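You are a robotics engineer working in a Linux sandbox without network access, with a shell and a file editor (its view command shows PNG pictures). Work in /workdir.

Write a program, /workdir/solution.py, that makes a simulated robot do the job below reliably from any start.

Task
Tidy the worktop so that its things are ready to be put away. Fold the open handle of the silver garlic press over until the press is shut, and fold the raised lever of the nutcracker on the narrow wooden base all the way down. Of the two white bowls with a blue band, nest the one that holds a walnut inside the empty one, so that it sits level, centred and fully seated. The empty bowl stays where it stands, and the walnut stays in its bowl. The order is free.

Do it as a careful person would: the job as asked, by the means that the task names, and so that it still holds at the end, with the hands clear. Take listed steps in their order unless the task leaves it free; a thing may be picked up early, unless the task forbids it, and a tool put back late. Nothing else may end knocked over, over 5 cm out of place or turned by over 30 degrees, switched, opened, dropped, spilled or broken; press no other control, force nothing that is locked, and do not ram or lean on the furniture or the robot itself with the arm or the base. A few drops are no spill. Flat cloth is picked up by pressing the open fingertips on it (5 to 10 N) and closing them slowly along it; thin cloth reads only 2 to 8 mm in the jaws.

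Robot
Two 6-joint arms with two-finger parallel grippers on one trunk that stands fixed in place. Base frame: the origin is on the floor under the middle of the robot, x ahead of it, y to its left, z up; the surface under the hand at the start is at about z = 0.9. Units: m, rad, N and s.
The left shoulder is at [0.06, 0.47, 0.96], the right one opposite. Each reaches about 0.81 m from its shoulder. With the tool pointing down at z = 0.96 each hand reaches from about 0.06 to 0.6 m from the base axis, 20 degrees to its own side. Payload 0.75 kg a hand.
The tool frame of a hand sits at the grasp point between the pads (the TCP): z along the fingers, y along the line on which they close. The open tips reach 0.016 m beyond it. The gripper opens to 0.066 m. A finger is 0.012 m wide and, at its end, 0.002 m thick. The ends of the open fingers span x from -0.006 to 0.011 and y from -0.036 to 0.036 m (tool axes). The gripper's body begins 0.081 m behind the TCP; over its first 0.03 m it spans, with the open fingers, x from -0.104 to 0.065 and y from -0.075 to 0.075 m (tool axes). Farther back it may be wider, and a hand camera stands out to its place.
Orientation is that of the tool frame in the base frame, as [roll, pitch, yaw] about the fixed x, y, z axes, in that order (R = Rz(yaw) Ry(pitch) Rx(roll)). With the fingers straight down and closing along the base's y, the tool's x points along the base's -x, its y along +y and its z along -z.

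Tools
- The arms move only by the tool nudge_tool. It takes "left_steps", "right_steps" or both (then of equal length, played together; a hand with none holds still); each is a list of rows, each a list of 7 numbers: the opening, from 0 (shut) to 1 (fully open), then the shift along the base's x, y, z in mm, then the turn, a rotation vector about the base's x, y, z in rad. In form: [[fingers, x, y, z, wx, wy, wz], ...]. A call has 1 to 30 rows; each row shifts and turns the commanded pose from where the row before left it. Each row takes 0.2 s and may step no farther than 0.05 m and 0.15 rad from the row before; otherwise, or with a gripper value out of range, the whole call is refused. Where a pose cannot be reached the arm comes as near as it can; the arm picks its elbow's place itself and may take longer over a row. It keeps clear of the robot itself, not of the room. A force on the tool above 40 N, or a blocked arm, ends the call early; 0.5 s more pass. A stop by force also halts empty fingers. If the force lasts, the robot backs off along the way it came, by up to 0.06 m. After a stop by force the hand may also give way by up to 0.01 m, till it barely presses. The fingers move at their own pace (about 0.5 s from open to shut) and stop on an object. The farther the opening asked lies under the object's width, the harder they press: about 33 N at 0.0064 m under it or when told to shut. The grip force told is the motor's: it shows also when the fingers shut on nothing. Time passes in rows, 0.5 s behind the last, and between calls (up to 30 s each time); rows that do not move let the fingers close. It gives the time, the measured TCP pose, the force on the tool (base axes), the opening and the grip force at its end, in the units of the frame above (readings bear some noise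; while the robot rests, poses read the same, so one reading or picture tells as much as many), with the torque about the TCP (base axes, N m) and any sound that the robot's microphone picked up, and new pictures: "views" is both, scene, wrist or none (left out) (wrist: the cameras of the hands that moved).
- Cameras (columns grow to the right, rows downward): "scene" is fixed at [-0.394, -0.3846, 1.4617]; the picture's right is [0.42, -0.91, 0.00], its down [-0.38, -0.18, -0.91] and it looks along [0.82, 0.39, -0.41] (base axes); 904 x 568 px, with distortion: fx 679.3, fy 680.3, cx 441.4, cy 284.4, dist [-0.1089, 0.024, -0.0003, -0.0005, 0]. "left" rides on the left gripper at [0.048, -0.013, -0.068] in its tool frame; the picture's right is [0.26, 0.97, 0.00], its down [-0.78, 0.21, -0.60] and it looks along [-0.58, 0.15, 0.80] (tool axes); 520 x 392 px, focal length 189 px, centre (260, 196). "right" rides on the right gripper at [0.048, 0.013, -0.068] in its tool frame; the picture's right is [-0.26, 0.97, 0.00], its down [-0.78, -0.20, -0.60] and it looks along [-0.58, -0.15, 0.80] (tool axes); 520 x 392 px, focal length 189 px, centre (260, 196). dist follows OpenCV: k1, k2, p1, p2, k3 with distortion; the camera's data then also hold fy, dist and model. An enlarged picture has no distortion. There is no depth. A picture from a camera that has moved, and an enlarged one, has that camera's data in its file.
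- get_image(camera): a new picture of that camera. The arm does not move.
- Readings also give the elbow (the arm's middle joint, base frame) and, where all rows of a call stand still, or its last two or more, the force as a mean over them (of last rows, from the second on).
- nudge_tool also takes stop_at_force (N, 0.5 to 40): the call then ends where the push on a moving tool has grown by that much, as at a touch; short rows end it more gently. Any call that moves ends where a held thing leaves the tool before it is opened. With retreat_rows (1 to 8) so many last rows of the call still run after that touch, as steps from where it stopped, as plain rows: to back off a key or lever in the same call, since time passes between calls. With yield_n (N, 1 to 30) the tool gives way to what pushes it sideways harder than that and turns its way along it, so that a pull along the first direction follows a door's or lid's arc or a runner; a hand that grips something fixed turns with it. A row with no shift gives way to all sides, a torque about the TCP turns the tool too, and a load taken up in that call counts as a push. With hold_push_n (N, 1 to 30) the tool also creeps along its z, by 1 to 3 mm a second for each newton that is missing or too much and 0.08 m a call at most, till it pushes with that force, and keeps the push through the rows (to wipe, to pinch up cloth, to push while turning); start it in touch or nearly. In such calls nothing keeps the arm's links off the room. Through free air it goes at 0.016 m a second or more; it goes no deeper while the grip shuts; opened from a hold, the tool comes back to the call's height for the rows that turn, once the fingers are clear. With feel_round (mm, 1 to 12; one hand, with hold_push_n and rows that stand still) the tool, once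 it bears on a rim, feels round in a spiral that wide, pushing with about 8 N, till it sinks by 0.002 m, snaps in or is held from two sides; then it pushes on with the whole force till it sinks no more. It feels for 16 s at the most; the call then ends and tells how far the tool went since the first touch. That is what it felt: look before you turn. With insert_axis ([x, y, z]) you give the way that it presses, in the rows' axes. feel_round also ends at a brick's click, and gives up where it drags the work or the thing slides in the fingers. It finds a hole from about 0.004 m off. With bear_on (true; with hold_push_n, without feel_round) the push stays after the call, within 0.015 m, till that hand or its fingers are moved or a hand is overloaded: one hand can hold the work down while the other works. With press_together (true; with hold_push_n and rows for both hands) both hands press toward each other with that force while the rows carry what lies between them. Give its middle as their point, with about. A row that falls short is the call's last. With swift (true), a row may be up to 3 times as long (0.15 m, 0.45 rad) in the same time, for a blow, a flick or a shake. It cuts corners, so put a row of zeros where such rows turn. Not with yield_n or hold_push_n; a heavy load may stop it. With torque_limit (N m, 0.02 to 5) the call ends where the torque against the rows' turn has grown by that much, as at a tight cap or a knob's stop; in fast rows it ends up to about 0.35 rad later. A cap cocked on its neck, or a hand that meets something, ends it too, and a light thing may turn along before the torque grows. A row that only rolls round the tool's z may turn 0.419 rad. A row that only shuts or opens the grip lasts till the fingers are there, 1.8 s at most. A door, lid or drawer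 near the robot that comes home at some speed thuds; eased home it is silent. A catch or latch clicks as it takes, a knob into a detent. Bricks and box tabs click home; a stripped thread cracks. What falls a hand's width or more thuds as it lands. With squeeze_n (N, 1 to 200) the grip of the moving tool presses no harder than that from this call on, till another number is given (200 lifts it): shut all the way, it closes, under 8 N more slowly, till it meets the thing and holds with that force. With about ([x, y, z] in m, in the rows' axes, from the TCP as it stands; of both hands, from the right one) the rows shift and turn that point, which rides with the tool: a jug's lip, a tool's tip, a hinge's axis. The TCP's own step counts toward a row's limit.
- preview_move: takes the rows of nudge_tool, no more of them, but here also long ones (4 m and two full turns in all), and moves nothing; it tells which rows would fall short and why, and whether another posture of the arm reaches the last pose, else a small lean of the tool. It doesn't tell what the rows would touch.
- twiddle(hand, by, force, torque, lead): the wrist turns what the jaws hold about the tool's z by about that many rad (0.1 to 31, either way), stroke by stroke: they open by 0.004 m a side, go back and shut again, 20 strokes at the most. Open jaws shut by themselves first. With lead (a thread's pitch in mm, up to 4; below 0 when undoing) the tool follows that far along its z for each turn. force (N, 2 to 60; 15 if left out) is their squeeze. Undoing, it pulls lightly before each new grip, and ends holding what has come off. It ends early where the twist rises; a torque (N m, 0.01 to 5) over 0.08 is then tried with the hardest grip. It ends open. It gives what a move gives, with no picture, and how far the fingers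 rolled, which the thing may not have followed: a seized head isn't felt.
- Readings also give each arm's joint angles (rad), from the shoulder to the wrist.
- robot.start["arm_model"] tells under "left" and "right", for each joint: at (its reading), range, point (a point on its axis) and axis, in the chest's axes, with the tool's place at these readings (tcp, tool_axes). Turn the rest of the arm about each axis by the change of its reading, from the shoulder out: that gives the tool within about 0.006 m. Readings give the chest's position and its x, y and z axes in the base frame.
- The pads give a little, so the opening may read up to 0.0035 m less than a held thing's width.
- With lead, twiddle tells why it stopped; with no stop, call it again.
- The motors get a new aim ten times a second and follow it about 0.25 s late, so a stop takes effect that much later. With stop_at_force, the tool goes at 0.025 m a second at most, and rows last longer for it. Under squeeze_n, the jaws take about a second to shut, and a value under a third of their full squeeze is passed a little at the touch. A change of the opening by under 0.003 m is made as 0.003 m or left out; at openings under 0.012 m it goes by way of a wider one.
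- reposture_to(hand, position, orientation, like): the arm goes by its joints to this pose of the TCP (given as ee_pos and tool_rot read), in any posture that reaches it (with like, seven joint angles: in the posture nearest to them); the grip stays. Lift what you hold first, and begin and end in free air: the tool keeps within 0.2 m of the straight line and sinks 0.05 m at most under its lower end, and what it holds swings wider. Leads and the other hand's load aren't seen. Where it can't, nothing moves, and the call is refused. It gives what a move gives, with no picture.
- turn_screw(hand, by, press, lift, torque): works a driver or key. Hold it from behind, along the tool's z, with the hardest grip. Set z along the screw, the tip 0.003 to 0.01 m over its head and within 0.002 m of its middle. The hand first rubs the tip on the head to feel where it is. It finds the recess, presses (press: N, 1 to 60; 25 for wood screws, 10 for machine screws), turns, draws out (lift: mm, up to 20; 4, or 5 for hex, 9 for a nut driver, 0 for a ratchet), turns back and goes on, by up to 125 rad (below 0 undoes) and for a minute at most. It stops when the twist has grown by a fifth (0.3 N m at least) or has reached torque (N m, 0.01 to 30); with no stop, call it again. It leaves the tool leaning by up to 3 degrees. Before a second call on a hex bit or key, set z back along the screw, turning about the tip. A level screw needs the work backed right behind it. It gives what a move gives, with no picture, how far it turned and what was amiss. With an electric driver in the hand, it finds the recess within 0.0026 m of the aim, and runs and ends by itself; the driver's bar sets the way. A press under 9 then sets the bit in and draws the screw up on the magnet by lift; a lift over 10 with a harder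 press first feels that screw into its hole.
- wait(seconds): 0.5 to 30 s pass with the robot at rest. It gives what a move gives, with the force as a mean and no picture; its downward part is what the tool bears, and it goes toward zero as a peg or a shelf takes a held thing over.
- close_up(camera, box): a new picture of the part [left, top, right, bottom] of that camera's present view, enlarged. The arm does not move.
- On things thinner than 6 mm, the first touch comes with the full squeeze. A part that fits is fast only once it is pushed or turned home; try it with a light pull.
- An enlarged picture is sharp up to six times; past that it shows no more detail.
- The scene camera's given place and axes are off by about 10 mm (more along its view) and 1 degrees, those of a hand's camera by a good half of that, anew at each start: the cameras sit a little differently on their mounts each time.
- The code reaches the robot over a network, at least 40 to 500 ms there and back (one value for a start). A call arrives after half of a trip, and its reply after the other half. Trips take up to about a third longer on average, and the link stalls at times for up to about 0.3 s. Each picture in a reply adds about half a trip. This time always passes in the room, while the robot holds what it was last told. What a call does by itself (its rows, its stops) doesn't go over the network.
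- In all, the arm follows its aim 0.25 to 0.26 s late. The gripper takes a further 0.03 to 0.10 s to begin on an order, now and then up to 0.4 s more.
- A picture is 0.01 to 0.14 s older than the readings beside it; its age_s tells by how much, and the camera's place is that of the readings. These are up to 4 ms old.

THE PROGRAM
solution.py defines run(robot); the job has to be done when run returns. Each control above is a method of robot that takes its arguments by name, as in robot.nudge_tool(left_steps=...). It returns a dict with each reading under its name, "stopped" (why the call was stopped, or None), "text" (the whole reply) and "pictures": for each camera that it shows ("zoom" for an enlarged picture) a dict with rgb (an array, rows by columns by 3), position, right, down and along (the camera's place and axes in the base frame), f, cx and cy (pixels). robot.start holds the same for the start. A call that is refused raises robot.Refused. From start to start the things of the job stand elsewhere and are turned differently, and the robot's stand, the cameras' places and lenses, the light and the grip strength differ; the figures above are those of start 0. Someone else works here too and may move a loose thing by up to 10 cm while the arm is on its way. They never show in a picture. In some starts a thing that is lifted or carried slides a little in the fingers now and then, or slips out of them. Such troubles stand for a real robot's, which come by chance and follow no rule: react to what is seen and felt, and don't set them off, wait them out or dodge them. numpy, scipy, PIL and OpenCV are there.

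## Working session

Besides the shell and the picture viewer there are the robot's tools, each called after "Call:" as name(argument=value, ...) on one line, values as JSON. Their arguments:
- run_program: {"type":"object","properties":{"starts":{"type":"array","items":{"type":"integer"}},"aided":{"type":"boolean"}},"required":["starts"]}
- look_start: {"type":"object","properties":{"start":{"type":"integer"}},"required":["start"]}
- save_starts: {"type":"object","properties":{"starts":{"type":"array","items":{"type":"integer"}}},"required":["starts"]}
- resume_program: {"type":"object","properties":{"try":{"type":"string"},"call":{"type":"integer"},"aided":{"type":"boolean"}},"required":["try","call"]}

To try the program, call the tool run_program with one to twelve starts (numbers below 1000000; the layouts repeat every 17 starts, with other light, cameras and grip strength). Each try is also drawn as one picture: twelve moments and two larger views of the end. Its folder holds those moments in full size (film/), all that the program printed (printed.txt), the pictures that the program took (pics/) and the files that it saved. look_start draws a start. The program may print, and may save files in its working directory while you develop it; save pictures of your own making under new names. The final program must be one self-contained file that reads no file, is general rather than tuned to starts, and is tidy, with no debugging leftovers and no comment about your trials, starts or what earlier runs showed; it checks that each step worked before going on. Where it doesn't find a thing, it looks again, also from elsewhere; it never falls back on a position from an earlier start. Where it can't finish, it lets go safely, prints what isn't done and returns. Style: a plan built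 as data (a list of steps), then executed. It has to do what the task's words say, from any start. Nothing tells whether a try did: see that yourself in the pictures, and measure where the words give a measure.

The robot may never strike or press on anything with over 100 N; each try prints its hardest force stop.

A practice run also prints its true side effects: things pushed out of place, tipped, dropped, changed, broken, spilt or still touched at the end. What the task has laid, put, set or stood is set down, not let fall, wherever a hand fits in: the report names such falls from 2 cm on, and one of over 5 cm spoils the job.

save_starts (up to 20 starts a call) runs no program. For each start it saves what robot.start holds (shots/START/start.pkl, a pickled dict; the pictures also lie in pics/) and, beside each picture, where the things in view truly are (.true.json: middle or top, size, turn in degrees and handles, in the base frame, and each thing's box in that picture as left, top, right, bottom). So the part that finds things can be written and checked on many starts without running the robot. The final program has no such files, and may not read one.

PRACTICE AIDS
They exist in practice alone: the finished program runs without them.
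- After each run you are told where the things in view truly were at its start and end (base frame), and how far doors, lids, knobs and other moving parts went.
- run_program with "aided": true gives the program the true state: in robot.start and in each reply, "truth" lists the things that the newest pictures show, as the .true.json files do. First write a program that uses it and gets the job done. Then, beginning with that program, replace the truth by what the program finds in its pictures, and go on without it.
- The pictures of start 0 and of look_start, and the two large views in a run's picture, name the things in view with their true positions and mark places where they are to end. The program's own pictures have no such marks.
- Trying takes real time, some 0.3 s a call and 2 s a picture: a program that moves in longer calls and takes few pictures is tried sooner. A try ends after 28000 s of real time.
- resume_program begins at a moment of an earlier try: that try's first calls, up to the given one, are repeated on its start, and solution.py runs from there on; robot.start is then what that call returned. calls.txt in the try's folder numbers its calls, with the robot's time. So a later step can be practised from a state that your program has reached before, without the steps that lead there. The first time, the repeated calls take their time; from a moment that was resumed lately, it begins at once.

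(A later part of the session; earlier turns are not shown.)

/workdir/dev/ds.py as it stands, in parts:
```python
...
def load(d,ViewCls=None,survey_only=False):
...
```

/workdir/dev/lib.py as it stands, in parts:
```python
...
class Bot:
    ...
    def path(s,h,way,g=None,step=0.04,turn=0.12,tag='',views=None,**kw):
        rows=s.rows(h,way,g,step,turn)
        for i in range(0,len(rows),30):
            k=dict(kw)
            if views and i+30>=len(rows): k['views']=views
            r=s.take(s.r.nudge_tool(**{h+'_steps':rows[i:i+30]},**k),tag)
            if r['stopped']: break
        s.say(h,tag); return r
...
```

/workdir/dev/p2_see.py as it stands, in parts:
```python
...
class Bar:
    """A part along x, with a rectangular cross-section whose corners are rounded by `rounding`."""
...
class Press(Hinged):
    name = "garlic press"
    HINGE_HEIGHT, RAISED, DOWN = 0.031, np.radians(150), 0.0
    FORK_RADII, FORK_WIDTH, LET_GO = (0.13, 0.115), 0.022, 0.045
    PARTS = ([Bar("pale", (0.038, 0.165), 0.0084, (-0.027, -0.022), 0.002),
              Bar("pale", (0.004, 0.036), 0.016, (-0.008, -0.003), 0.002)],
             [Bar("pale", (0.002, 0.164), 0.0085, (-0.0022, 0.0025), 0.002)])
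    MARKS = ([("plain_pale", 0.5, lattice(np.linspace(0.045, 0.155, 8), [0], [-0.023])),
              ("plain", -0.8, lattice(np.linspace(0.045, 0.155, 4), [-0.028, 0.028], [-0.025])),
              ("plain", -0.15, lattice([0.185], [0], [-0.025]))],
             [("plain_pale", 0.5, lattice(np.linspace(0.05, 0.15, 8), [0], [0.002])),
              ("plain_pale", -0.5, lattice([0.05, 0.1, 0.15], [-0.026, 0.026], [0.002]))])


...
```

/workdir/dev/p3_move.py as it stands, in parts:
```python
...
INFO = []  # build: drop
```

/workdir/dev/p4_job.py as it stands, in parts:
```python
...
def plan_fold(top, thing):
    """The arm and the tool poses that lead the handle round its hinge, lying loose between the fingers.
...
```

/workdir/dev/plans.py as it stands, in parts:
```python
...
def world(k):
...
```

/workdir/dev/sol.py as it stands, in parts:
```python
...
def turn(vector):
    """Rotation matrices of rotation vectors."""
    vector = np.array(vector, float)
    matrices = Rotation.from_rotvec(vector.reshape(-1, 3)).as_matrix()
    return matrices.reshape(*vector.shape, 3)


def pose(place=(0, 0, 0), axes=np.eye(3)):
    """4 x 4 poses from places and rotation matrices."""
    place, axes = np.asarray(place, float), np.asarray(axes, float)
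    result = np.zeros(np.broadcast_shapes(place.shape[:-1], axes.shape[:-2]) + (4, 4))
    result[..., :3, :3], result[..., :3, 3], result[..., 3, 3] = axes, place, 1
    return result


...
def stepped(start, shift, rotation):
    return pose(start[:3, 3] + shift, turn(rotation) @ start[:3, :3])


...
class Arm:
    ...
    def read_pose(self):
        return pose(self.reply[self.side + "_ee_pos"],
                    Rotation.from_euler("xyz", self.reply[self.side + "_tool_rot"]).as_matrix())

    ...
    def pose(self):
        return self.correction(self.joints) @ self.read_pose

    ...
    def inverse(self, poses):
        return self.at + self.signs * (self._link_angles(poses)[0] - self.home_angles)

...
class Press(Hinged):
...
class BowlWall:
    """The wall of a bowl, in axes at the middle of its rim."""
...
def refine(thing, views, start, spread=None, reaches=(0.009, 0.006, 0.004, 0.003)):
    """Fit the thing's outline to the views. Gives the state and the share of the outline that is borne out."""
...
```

View /workdir/m.png

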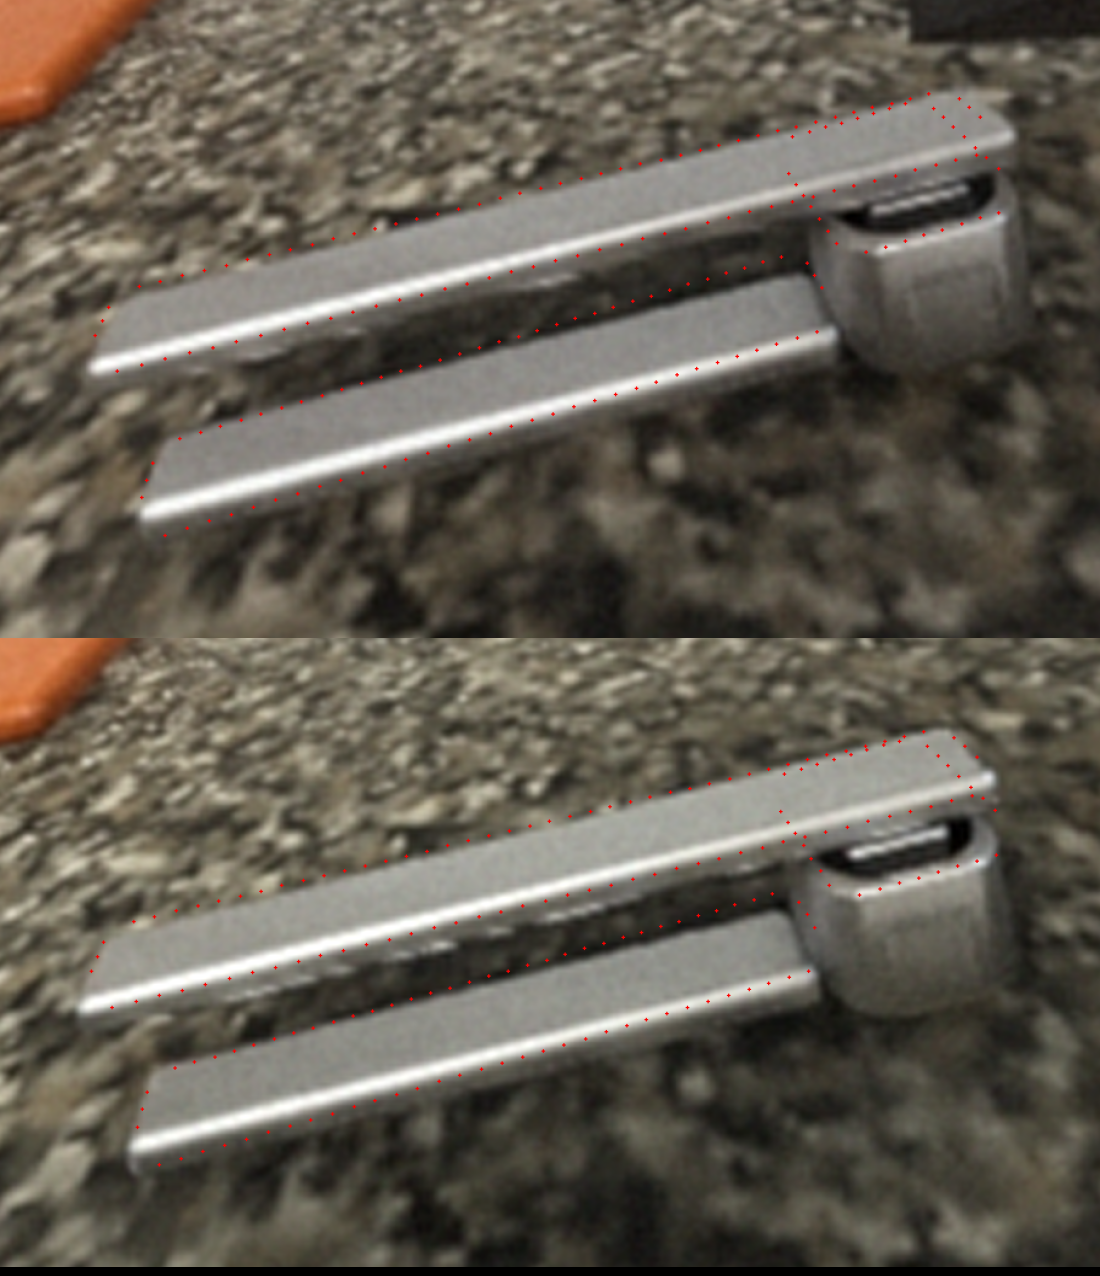

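```bash
cd /workdir && cat > dev/d4.py <<'EOF'
import sys,pickle; sys.path.insert(0,'/workdir/dev')
from p4_job import *
LOGGER[0]=lambda *a:None
np.set_printoptions(precision=3,suppress=True,linewidth=200)
E=[e for d in sys.argv[1:] for e in pickle.load(open(f'/workdir/runs/{d}/dump.pkl','rb')) if e[0]=='look' and 'press' in e[1]]
for lo,hi,basket,H in [(-.027,-.022,1,.031),(-.029,-.024,1,.031),(-.031,-.026,1,.031),(-.029,-.024,0,.031),(-.031,-.026,0,.031),(-.029,-.025,0,.031),(-.030,-.026,0,.031),(-.031,-.027,0,.031)]:
    Press.PARTS=([Bar("pale", (0.038, 0.165), 0.0084, (lo,hi), 0.0019)]+[Bar("pale", (0.004, 0.036), 0.016, (-0.008, -0.003), 0.002)]*basket,
             [Bar("pale", (0.0, 0.164), 0.0085, (-0.0015, 0.0025), 0.0019)])
    print(lo,hi,basket,end=': ')
    for e in E:
        p=Press(); s,sh=refine(p,[e[2]],e[3]); s,sh=refine(p,[e[2]],s)
        print(s[:2],np.degrees(s[2:]).round(1),'%.2f'%sh,end=' | ')
    print()
EOF
python3 dev/d4.py 017_start120 017_start121
```

```text
-0.027 -0.022 1: [0.495 0.049] [ 90.6 150. ] 0.81 | [0.503 0.049] [95.5  2.4] 0.67 | [0.44  0.103] [ 90.2 150.8] 0.94 | [0.447 0.102] [95.1  2.1] 0.68 | 
-0.029 -0.024 1: [0.495 0.049] [ 90.  149.8] 0.84 | [0.503 0.051] [94.5  1.7] 0.74 | [0.44  0.103] [ 89.4 150.2] 0.91 | [0.447 0.103] [94.1  1.4] 0.76 | 
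-0.031 -0.026 1: [0.496 0.049] [ 89.5 149.7] 0.78 | [0.503 0.051] [93.4  0.8] 0.86 | [0.44  0.103] [ 88.5 149.5] 0.85 | [0.447 0.104] [93.   0.5] 0.86 | 
-0.029 -0.024 0: [0.495 0.048] [ 90.3 150. ] 0.85 | [0.503 0.051] [94.5  1.8] 0.84 | [0.44  0.103] [ 89.4 150.1] 0.92 | [0.447 0.103] [94.1  1.4] 0.87 | 
-0.031 -0.026 0: [0.498 0.043] [ 90.6 150.2] 0.83 | [0.503 0.051] [93.4  0.9] 0.90 | [0.443 0.097] [ 89.9 150.3] 0.89 | [0.447 0.104] [93.   0.5] 0.96 | 
-0.029 -0.025 0: [0.496 0.047] [ 90.5 150.2] 0.86 | [0.503 0.051] [94.   1.5] 0.88 | [0.44  0.102] [ 89.4 150.1] 0.92 | [0.446 0.104] [93.6  1.2] 0.93 | 
-0.03 -0.026 0: [0.497 0.046] [ 90.5 150.2] 0.85 | [0.503 0.051] [93.5  1.1] 0.96 | [0.442 0.098] [ 89.9 150.4] 0.89 | [0.446 0.104] [93.2  0.8] 0.96 | 
-0.031 -0.027 0: [0.498 0.043] [ 90.6 150.1] 0.83 | [0.503 0.052] [93.   0.7] 0.96 | [0.443 0.096] [ 90.  150.3] 0.87 | [0.447 0.105] [92.7  0.4] 0.96 | 
```

```bash
cd /workdir && python3 - <<'EOF'
import re
s=open('dev/p2_see.py').read()
s=s.replace('Bar("pale", (0.038, 0.165), 0.0084, (-0.027, -0.022), 0.002)','Bar("pale", (0.038, 0.165), 0.0084, (-0.03, -0.0255), 0.002)')
s=s.replace('Bar("pale", (0.002, 0.164), 0.0085, (-0.0022, 0.0025), 0.002)','Bar("pale", (0, 0.164), 0.0085, (-0.0018, 0.0025), 0.002)')
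open('dev/p2_see.py','w').write(s)
EOF
cat > dev/d5.py <<'EOF'
import sys; sys.path.insert(0,'/workdir/dev')
from plans import *
np.set_printoptions(precision=3)
import p4_job
for k in (10,1):
    top=world(k)
    top.nutcracker.state[3]=top.nutcracker.DOWN
    print(k,top.full.state,top.empty.state,top.press.state)
    for name in ('all','nofence','noempty','nofull','nothing'):
        t=world(k); t.nutcracker.state[3]=t.nutcracker.DOWN
        if name in('nofence','nothing'): t.fence=t.fence[:0]
        if name in('noempty','nothing'): t.empty.state=None
        if name in('nofull','nothing'): t.full.state=None
        try: a,w=plan_fold(t,t.press); print(name,a.side,w[1][:3,2],w[-2][:3,2],INFO)
        except Setback: print(name,'NONE')
EOF
python3 dev/d5.py
```

```text
10 [ 0.427 -0.245  0.971  0.     0.   ] [ 0.57  -0.06   0.971  0.     0.   ] [0.49  0.055 1.571 2.618]
all NONE
nofence NONE
noempty left [ 0.643 -0.492 -0.587] [ 0.643 -0.133 -0.754] [array([0.667, 0.034, 0.089])]
nofull NONE
nothing left [ 0.643 -0.492 -0.587] [ 0.643 -0.133 -0.754] [array([0.667, 0.034, 0.181])]
1 [ 0.427 -0.251  0.971  0.     0.   ] [ 0.669 -0.145  0.971  0.     0.   ] [0.49  0.049 1.571 2.618]
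all left [ 0.643 -0.492 -0.587] [ 0.643 -0.133 -0.754] [array([0.76, 0.03, 0.1 ])]
nofence left [ 0.643 -0.492 -0.587] [ 0.643 -0.133 -0.754] [array([0.76, 0.03, 0.1 ])]
noempty left [ 0.643 -0.492 -0.587] [ 0.643 -0.133 -0.754] [array([0.76, 0.03, 0.1 ])]
nofull left [ 0.643 -0.492 -0.587] [ 0.643 -0.133 -0.754] [array([0.76, 0.03, 0.1 ])]
nothing left [ 0.643 -0.492 -0.587] [ 0.643 -0.133 -0.754] [array([0.76 , 0.03 , 0.191])]
```

```bash
cd /workdir && cat > dev/d6.py <<'EOF'
import sys,pickle; sys.path.insert(0,'/workdir/dev')
from p4_job import *
LOGGER[0]=lambda *a:None
np.set_printoptions(precision=1,suppress=True,linewidth=200)
class LowerWall(BowlWall):
    def edges(self,eye): return super().edges(eye)[1:]
class Stack(Thing):
    SPREAD=np.array([.01,.01,.003,.02,.02,.001,.001,.01,.03,.03])
    PARTS=([LowerWall()],[BowlWall()])
    def frames(self,s):
        lo=pose(s[:3],turn([s[3],s[4],0])); return lo,lo@pose(s[5:8],turn([s[8],s[9],0]))
for d in sys.argv[1:]:
    for e in pickle.load(open(f'/workdir/runs/{d}/dump.pkl','rb')):
        if e[0]=='watch':
            b=sorted([t for t in e[5] if t['name']=='bowl' and 'centre' in t],key=lambda t:t['centre'][2])
            if len(b)<2: continue
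            rel=(np.array(b[1]['centre'])-b[0]['centre'])*1000
            if rel[2]>33 or rel[2]<0: continue
            st=Stack(); s0=np.r_[e[4][:3],0,0,0,0,0.023,0,0]
            s,sh=refine(st,[e[2]],s0)
            print('true',rel,b[0]['tilt'],b[1]['tilt'],'dyaw',(b[1]['yaw']-b[0]['yaw']+15)%30-15,'est',s[5:8]*1000,np.degrees(s[3:5]),np.degrees(s[8:]),'%.2f'%sh,'z %.1f'%((s[2]-.971)*1000))
        elif e[0]=='look' and 'bowl' in e[1] and e[3][2]>.98:
            st=Stack(); s0=np.r_[e[3][:2],.971,0,0,0,0,0.023,0,0]
            s,sh=refine(st,[e[2]],s0)
            print('look','est',s[5:8]*1000,np.degrees(s[3:5]),np.degrees(s[8:]),'%.2f'%sh,'z %.1f'%((s[2]-.971)*1000))
EOF
python3 dev/d6.py 017_start120 017_start121
```

```text
true [ 0.  1. 27.] 0 1 dyaw 11.0 est [-0.4 -0.3 27.4] [-0.4 -0. ] [ 1.1 -0.1] 0.95 z -1.4
true [-1.  1. 33.] 0 1 dyaw -11.0 est [-1.  -0.5 32. ] [-0.4  0. ] [ 0.8 -0.1] 0.98 z -0.6
true [ 0.  1. 30.] 0 1 dyaw -12.0 est [-0.7 -0.4 30.5] [-0.6 -0.1] [ 1.1 -0.4] 0.97 z -0.7
true [ 0.  0. 18.] 0 1 dyaw 0.0 est [-0.3 -0.3 18.9] [-0.2  0.1] [0.9 0.2] 0.96 z -2.0
look est [ 0.2  0.2 18. ] [-0.4  0.5] [ 0.8 -1. ] 0.95 z 0.0
true [ 0.  1. 21.] 0 2 dyaw -2.0 est [-0.5 -0.3 21.8] [-0.5 -0. ] [ 1.  -0.7] 0.96 z -1.2
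true [ 0.  1. 28.] 0 2 dyaw -10.0 est [-0.7 -0.3 28. ] [-0.2 -0.2] [ 1.7 -0.5] 0.97 z -1.3
true [ 0.  0. 27.] 0 2 dyaw 9.0 est [-0.5 -0.2 26.9] [-0.5 -0.1] [ 1.3 -0.5] 0.97 z -1.1
true [ 0.  1. 19.] 0 1 dyaw 0.0 est [-0.1 -0.3 19.4] [-0.5 -0.2] [ 0.6 -0.4] 0.97 z -2.4
look est [-0.1  0.2 18.6] [-0.   0.2] [ 1.1 -1.1] 0.95 z 0.4
true [ 0.  1. 19.] 0 1 dyaw 0.0 est [-0.1 -0.1 19.1] [-0.5  0. ] [0.6 0. ] 0.99 z -2.0
look est [ 0.   0.3 18.2] [-0.4  0.3] [ 0.9 -1. ] 0.94 z -0.2
look est [ 0.1  0.2 18.1] [-0.4  0.5] [ 0.9 -1.1] 0.96 z -0.1
true [ 0.  1. 27.] 1 2 dyaw 10.0 est [ 0.1 -0.  28.1] [-0.4 -1. ] [ 1.  -1.9] 0.97 z -1.5
true [-3.  3. 30.] 2 2 dyaw 0.0 est [ 0.5  0.2 31.1] [-0.7 -0.3] [0.5 0.7] 0.97 z -1.3
true [-1.  0. 18.] 0 0 dyaw 0.0 est [ 0.2  0.  18.2] [-0.3 -0.3] [-0.  -0.1] 0.96 z -1.5
look est [ 0.4  0.1 17.6] [-0.3  0.6] [ 0.3 -0.2] 0.96 z -1.7
look est [ 0.1  0.  23.3] [-0.3 -0.3] [-0.6 -0.8] 0.10 z -0.1
true [ 0. -2. 17.] 6 6 dyaw 0.0 est [ 0.   0.  22.6] [0.3 0.2] [0.8 0.4] 0.10 z -0.7
```

```bash
cd /workdir && cat > dev/d7.py <<'EOF'
import sys,pickle; sys.path.insert(0,'/workdir/dev')
from p4_job import *
np.set_printoptions(precision=0,suppress=True,linewidth=200)
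def trace(d,side):
    k=int(d.split('start')[1])%17
    class R: start=pickle.load(open(f'/workdir/shots/{k}/start.pkl','rb'))
    a=Arm(R,side); out=[]
    for n,kw,r in pickle.load(open(f'/workdir/runs/{d}/rec.pkl','rb')):
        rows=kw.get(side+'_steps')
        if not rows: continue
        a.reply=r
        if r['stopped']: a.command=a.read_pose
        else:
            for row in rows: a.command=stepped(a.command,np.array(row[1:4])/1000,row[4:])
        out.append((n,a.inverse(a.command),a.inverse(a.read_pose),a.command[:3,3],a.read_pose[:3,3],r[side+'_contact_force'],len(rows)))
    return out
if __name__=='__main__':
  o=trace(sys.argv[1],sys.argv[2]); lo,hi=map(int,sys.argv[3:5])
  for p,e in zip(o,o[1:]):
    if lo<=e[0]<=hi: print(e[0],e[6],'dcmd',(e[1]-p[1])*1000,'lag',(e[1]-e[2])*1000,'dz %.0f %.0f'%((e[3]-p[3])[2]*1000,(e[4]-p[4])[2]*1000),np.array(e[5]))
EOF
python3 dev/d7.py 017_start121 right 126 186
```

```text
126 1 dcmd [0. 0. 0. 0. 0. 0.] lag [  3.   6. -16. -34.  -3.  36.] dz 0 -2 [-0.  0.  5.]
127 3 dcmd [  12.   45.   28.   87.  -18. -110.] lag [  7.   5.  -4. -16. -10.  21.] dz -20 -17 [1. 2. 6.]
128 3 dcmd [  -6.   42.   44.  125.  -11. -146.] lag [  1.   8.  -4. -19. -11.  18.] dz -21 -20 [ 2. -0.  7.]
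129 3 dcmd [  -1.   40.   24.   78.    1. -104.] lag [  4.   2.   3.  -5. -13.   7.] dz -16 -17 [-1.  2.  8.]
130 2 dcmd [  8.  18.  20.  60.   1. -70.] lag [ 11.   7.  -1.  -4. -15.   7.] dz -8 -8 [ 2. -1.  7.]
131 1 dcmd [0. 0. 0. 0. 0. 0.] lag [  9.   7.  -1.  -5. -14.   6.] dz 0 -0 [ 2. -0.  7.]
132 5 dcmd [   2.  -87.  -51. -144.  -17.  167.] lag [  7. -27. -18.  -3. -14.  -3.] dz 36 17 [  2.  -1. -14.]
133 4 dcmd [  7. 114. -75.  65. -19. -61.] lag [  5.   5. -24. -10. -12.   1.] dz -10 0 [-10. -10.  -2.]
134 4 dcmd [   6.   47. -103.  -99.  -22.  132.] lag [  9.   2. -23. -19. -15.  14.] dz 11 11 [-12.  -9.  -4.]
135 4 dcmd [ 10.  77. -71.  57. -24. -47.] lag [  7.   3. -25. -14. -14.   4.] dz -2 -3 [-10. -11.  -1.]
136 4 dcmd [  4.  78. -79.   4. -21.  26.] lag [  1.   5. -26. -15.  -4.   6.] dz -5 -5 [-12. -10.  -4.]
137 4 dcmd [ -5.  69. -89. -35. -10.  27.] lag [ -2.   3. -29. -22. -10.  16.] dz -1 -2 [-14.  -8.  -2.]
138 4 dcmd [  11.   47. -113. -108.  -25.  152.] lag [  4.   1. -27. -27.  -8.  22.] dz 13 13 [-13. -10.  -2.]
139 4 dcmd [   4.   37. -127. -169.   -1.  204.] lag [  3.   5. -34. -40.  -2.  34.] dz 21 21 [-15. -10.  -3.]
140 4 dcmd [   2.   50. -144. -172.   30.  204.] lag [  4.  -2. -29. -42.   4.  35.] dz 21 19 [-16. -11.  -5.]
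142 5 dcmd [  20.   49. -106.  -81.  -81.   18.] lag [  1.  -4. -28. -35.  -1.  22.] dz 18 16 [-15. -10.  -3.]
144 5 dcmd [  10.  100. -259. -398.  176.  459.] lag [  3.  -2. -33. -25.  11.  17.] dz 12 12 [-20. -14.  -8.]
146 4 dcmd [  10.   98. -164.  -48.   34.   89.] lag [  3.  -4. -30. -19.   6.  12.] dz 5 4 [-21. -14. -10.]
148 4 dcmd [ -12.  108. -193.  -86.  102.  127.] lag [ -3.  -3. -33.  -8.  12.  -1.] dz -3 -3 [-23. -14. -10.]
150 4 dcmd [   0.  114. -150.  -21.   25.   30.] lag [ -2.  -4. -37. -19.  13.  11.] dz -15 -16 [-28. -18. -12.]
152 5 dcmd [ -6. -38. -45. -38.  54.  34.] lag [ -2. -39. -24.  -9.   1.  -2.] dz 37 16 [-12.  -8. -12.]
154 4 dcmd [  8. -22. 118.  54. -84. -73.] lag [  5. -55. -20. -21.   7.  10.] dz -24 -31 [32. 22.  1.]
156 2 dcmd [ -8. -12.  32. -15. -27.  -9.] lag [ -1. -56. -20. -25.   8.  12.] dz -3 -4 [31. 21.  2.]
158 2 dcmd [  7.  -5.  39.  34. -32. -16.] lag [  6. -56. -17. -23.   8.  18.] dz -8 -7 [31. 19.  1.]
160 2 dcmd [  0.  -0.  14.   9. -12. -11.] lag [  6. -53. -18. -22.   9.  17.] dz -4 -2 [30. 19.  0.]
161 2 dcmd [  0.  -0.  13.   9. -12. -11.] lag [  6. -52. -16. -20.  10.  15.] dz -4 -2 [30. 19.  1.]
162 2 dcmd [  0.   0.  13.   9. -11. -12.] lag [  6. -51. -14. -21.  10.  16.] dz -4 -3 [29. 18.  0.]
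163 2 dcmd [  0.   0.  13.  10. -11. -12.] lag [  6. -50. -15. -22.  12.  15.] dz -4 -3 [28. 16. -0.]
164 2 dcmd [  0.   1.  12.  10. -11. -12.] lag [  6. -49. -11. -26.   8.  23.] dz -4 -2 [27. 16.  0.]
165 2 dcmd [  0.   1.  12.  10. -11. -12.] lag [  7. -47. -13. -26.  15.  25.] dz -4 -2 [28. 16.  1.]
166 2 dcmd [  0.   1.  11.  11. -10. -13.] lag [  7. -43. -13. -28.  14.  31.] dz -4 -1 [27. 16.  2.]
167 2 dcmd [  0.   1.  11.  11. -10. -13.] lag [  8. -40. -10. -25.  12.  28.] dz -4 -1 [26. 14.  3.]
169 4 dcmd [ -0.  -7. -78. -63.  67.  78.] lag [  5. -42. -29. -23.   6.  15.] dz 28 17 [ -8.  -5. -11.]
170 7 dcmd [  65.   74.  -87. -340.  -27.  432.] lag [  3.  -3. -37. -21.  16.  12.] dz -21 3 [-16. -14.  -5.]
172 2 dcmd [  1. -38.  51.  41. -23. -48.] lag [  3. -42. -19. -13.  11.   2.] dz 8 -12 [24. 18.  2.]
174 2 dcmd [  0.  -0.  13.   5. -13.  -6.] lag [  4. -42. -21. -14.  12.   7.] dz -4 -4 [25. 18.  2.]
175 2 dcmd [  0.   0.  13.   5. -13.  -6.] lag [  5. -41. -17. -15.   9.   8.] dz -4 -2 [25. 18.  2.]
176 2 dcmd [  0.   1.  12.   5. -13.  -6.] lag [  5. -40. -17. -17.   9.   9.] dz -4 -3 [23. 18.  1.]
177 2 dcmd [  0.   1.  12.   5. -12.  -6.] lag [  5. -39. -17. -17.   8.  10.] dz -4 -3 [24. 17.  1.]
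178 2 dcmd [  0.   1.  12.   6. -12.  -6.] lag [  4. -38. -17. -15.  12.   8.] dz -4 -2 [24. 18.  3.]
180 1 dcmd [0. 0. 0. 0. 0. 0.] lag [  2. -37. -16. -18.  10.  17.] dz 0 1 [18. 13.  1.]
181 3 dcmd [  3.  -6. -42. -30.  40.  37.] lag [ -0. -40. -39. -12.  28.   9.] dz 17 6 [-0. -3. -9.]
182 3 dcmd [  3.  -9. -43.  -1.  48.   1.] lag [  1. -41. -35. -14.  24.  13.] dz 18 19 [-3. -1. -9.]
183 4 dcmd [ 11. -10. -65. -37.  70.  45.] lag [  3. -42. -32. -18.  20.  18.] dz 25 25 [-1. -2. -9.]
186 1 dcmd [0. 0. 0. 0. 0. 0.] lag [  1. -37. -26. -15.  21.  15.] dz 0 7 [16. 13.  3.]
```

```bash
cd /workdir && cat > dev/d8.py <<'EOF'
from d7 import *
for d in sys.argv[1:]:
  for side in('left','right'):
    o=trace(d,side); rows=[]
    for p,e in zip(o,o[1:]):
        rows.append((np.linalg.norm(e[4][:2]-[.06,.47*(1 if side=='left' else -1)]),*(e[2]-p[2]),*(e[1]-e[2])))
    rows=np.array(rows)
    for j in (0,1,2,4):
      print(d,side,'j',j,end=': ')
      for lo,hi in((0,.45),(.45,.55),(.55,.65),(.65,.9)):
        m=(rows[:,0]>lo)&(rows[:,0]<=hi); a=rows[m&(rows[:,1+j]>.008),7+j]; b=rows[m&(rows[:,1+j]<-.008),7+j]
        print('%4.0f..%4.0f'%(np.median(b)*1000 if len(b) else np.nan,np.median(a)*1000 if len(a) else np.nan),end=' | ')
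      print()
EOF
cd dev; python3 d8.py 017_start120 017_start121
```

```text
017_start120 left j 0:    0..   1 |  nan..  -4 |   -7..   8 |   -1..   6 | 
017_start120 left j 1:  -15..   8 |  -37..   2 |  -40..   0 |  -43..   4 | 
017_start120 left j 2:  -13..   7 |  -20..  10 |  -15..  -4 |  -27.. -10 | 
017_start120 left j 4:   -4..   6 |  -23.. -20 |   -9..  16 |  -17..  17 | 
017_start120 right j 0:   -7..   3 |   -3..   3 |    2..   3 |   -4..   3 | 
017_start120 right j 1:  -23..   7 |  -30..   6 |  -43..  -1 |  -48..  -6 | 
017_start120 right j 2:  -19..   2 |  -22..  -3 |  -23.. -10 |  -25..  -8 | 
017_start120 right j 4:   -6..  -0 |   -8..   9 |   -5..  -0 |    5..  11 | 
017_start121 left j 0:   -1..   9 |    1..   5 |   -5..   7 |  nan.. nan | 
017_start121 left j 1:  -22..   7 |  -34..   9 |  -43..  -3 |  nan.. nan | 
017_start121 left j 2:   -9..  12 |  -34..  12 |   -4..  17 |  nan.. nan | 
017_start121 left j 4:  -29..   4 |   -4..  15 |  -19.. -17 |  nan.. nan | 
017_start121 right j 0:    3..   5 |   -2..   1 |   -0..   1 |   -2..   3 | 
017_start121 right j 1:  -21..   5 |  -30..  11 |  -45..  -5 |  -25..   6 | 
017_start121 right j 2:   -1..  -1 |  -27..   4 |    3..  25 |  -31..  -9 | 
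017_start121 right j 4:  -13..  -2 |   -4..  12 |  -20.. -16 |   10..   9 | 
```

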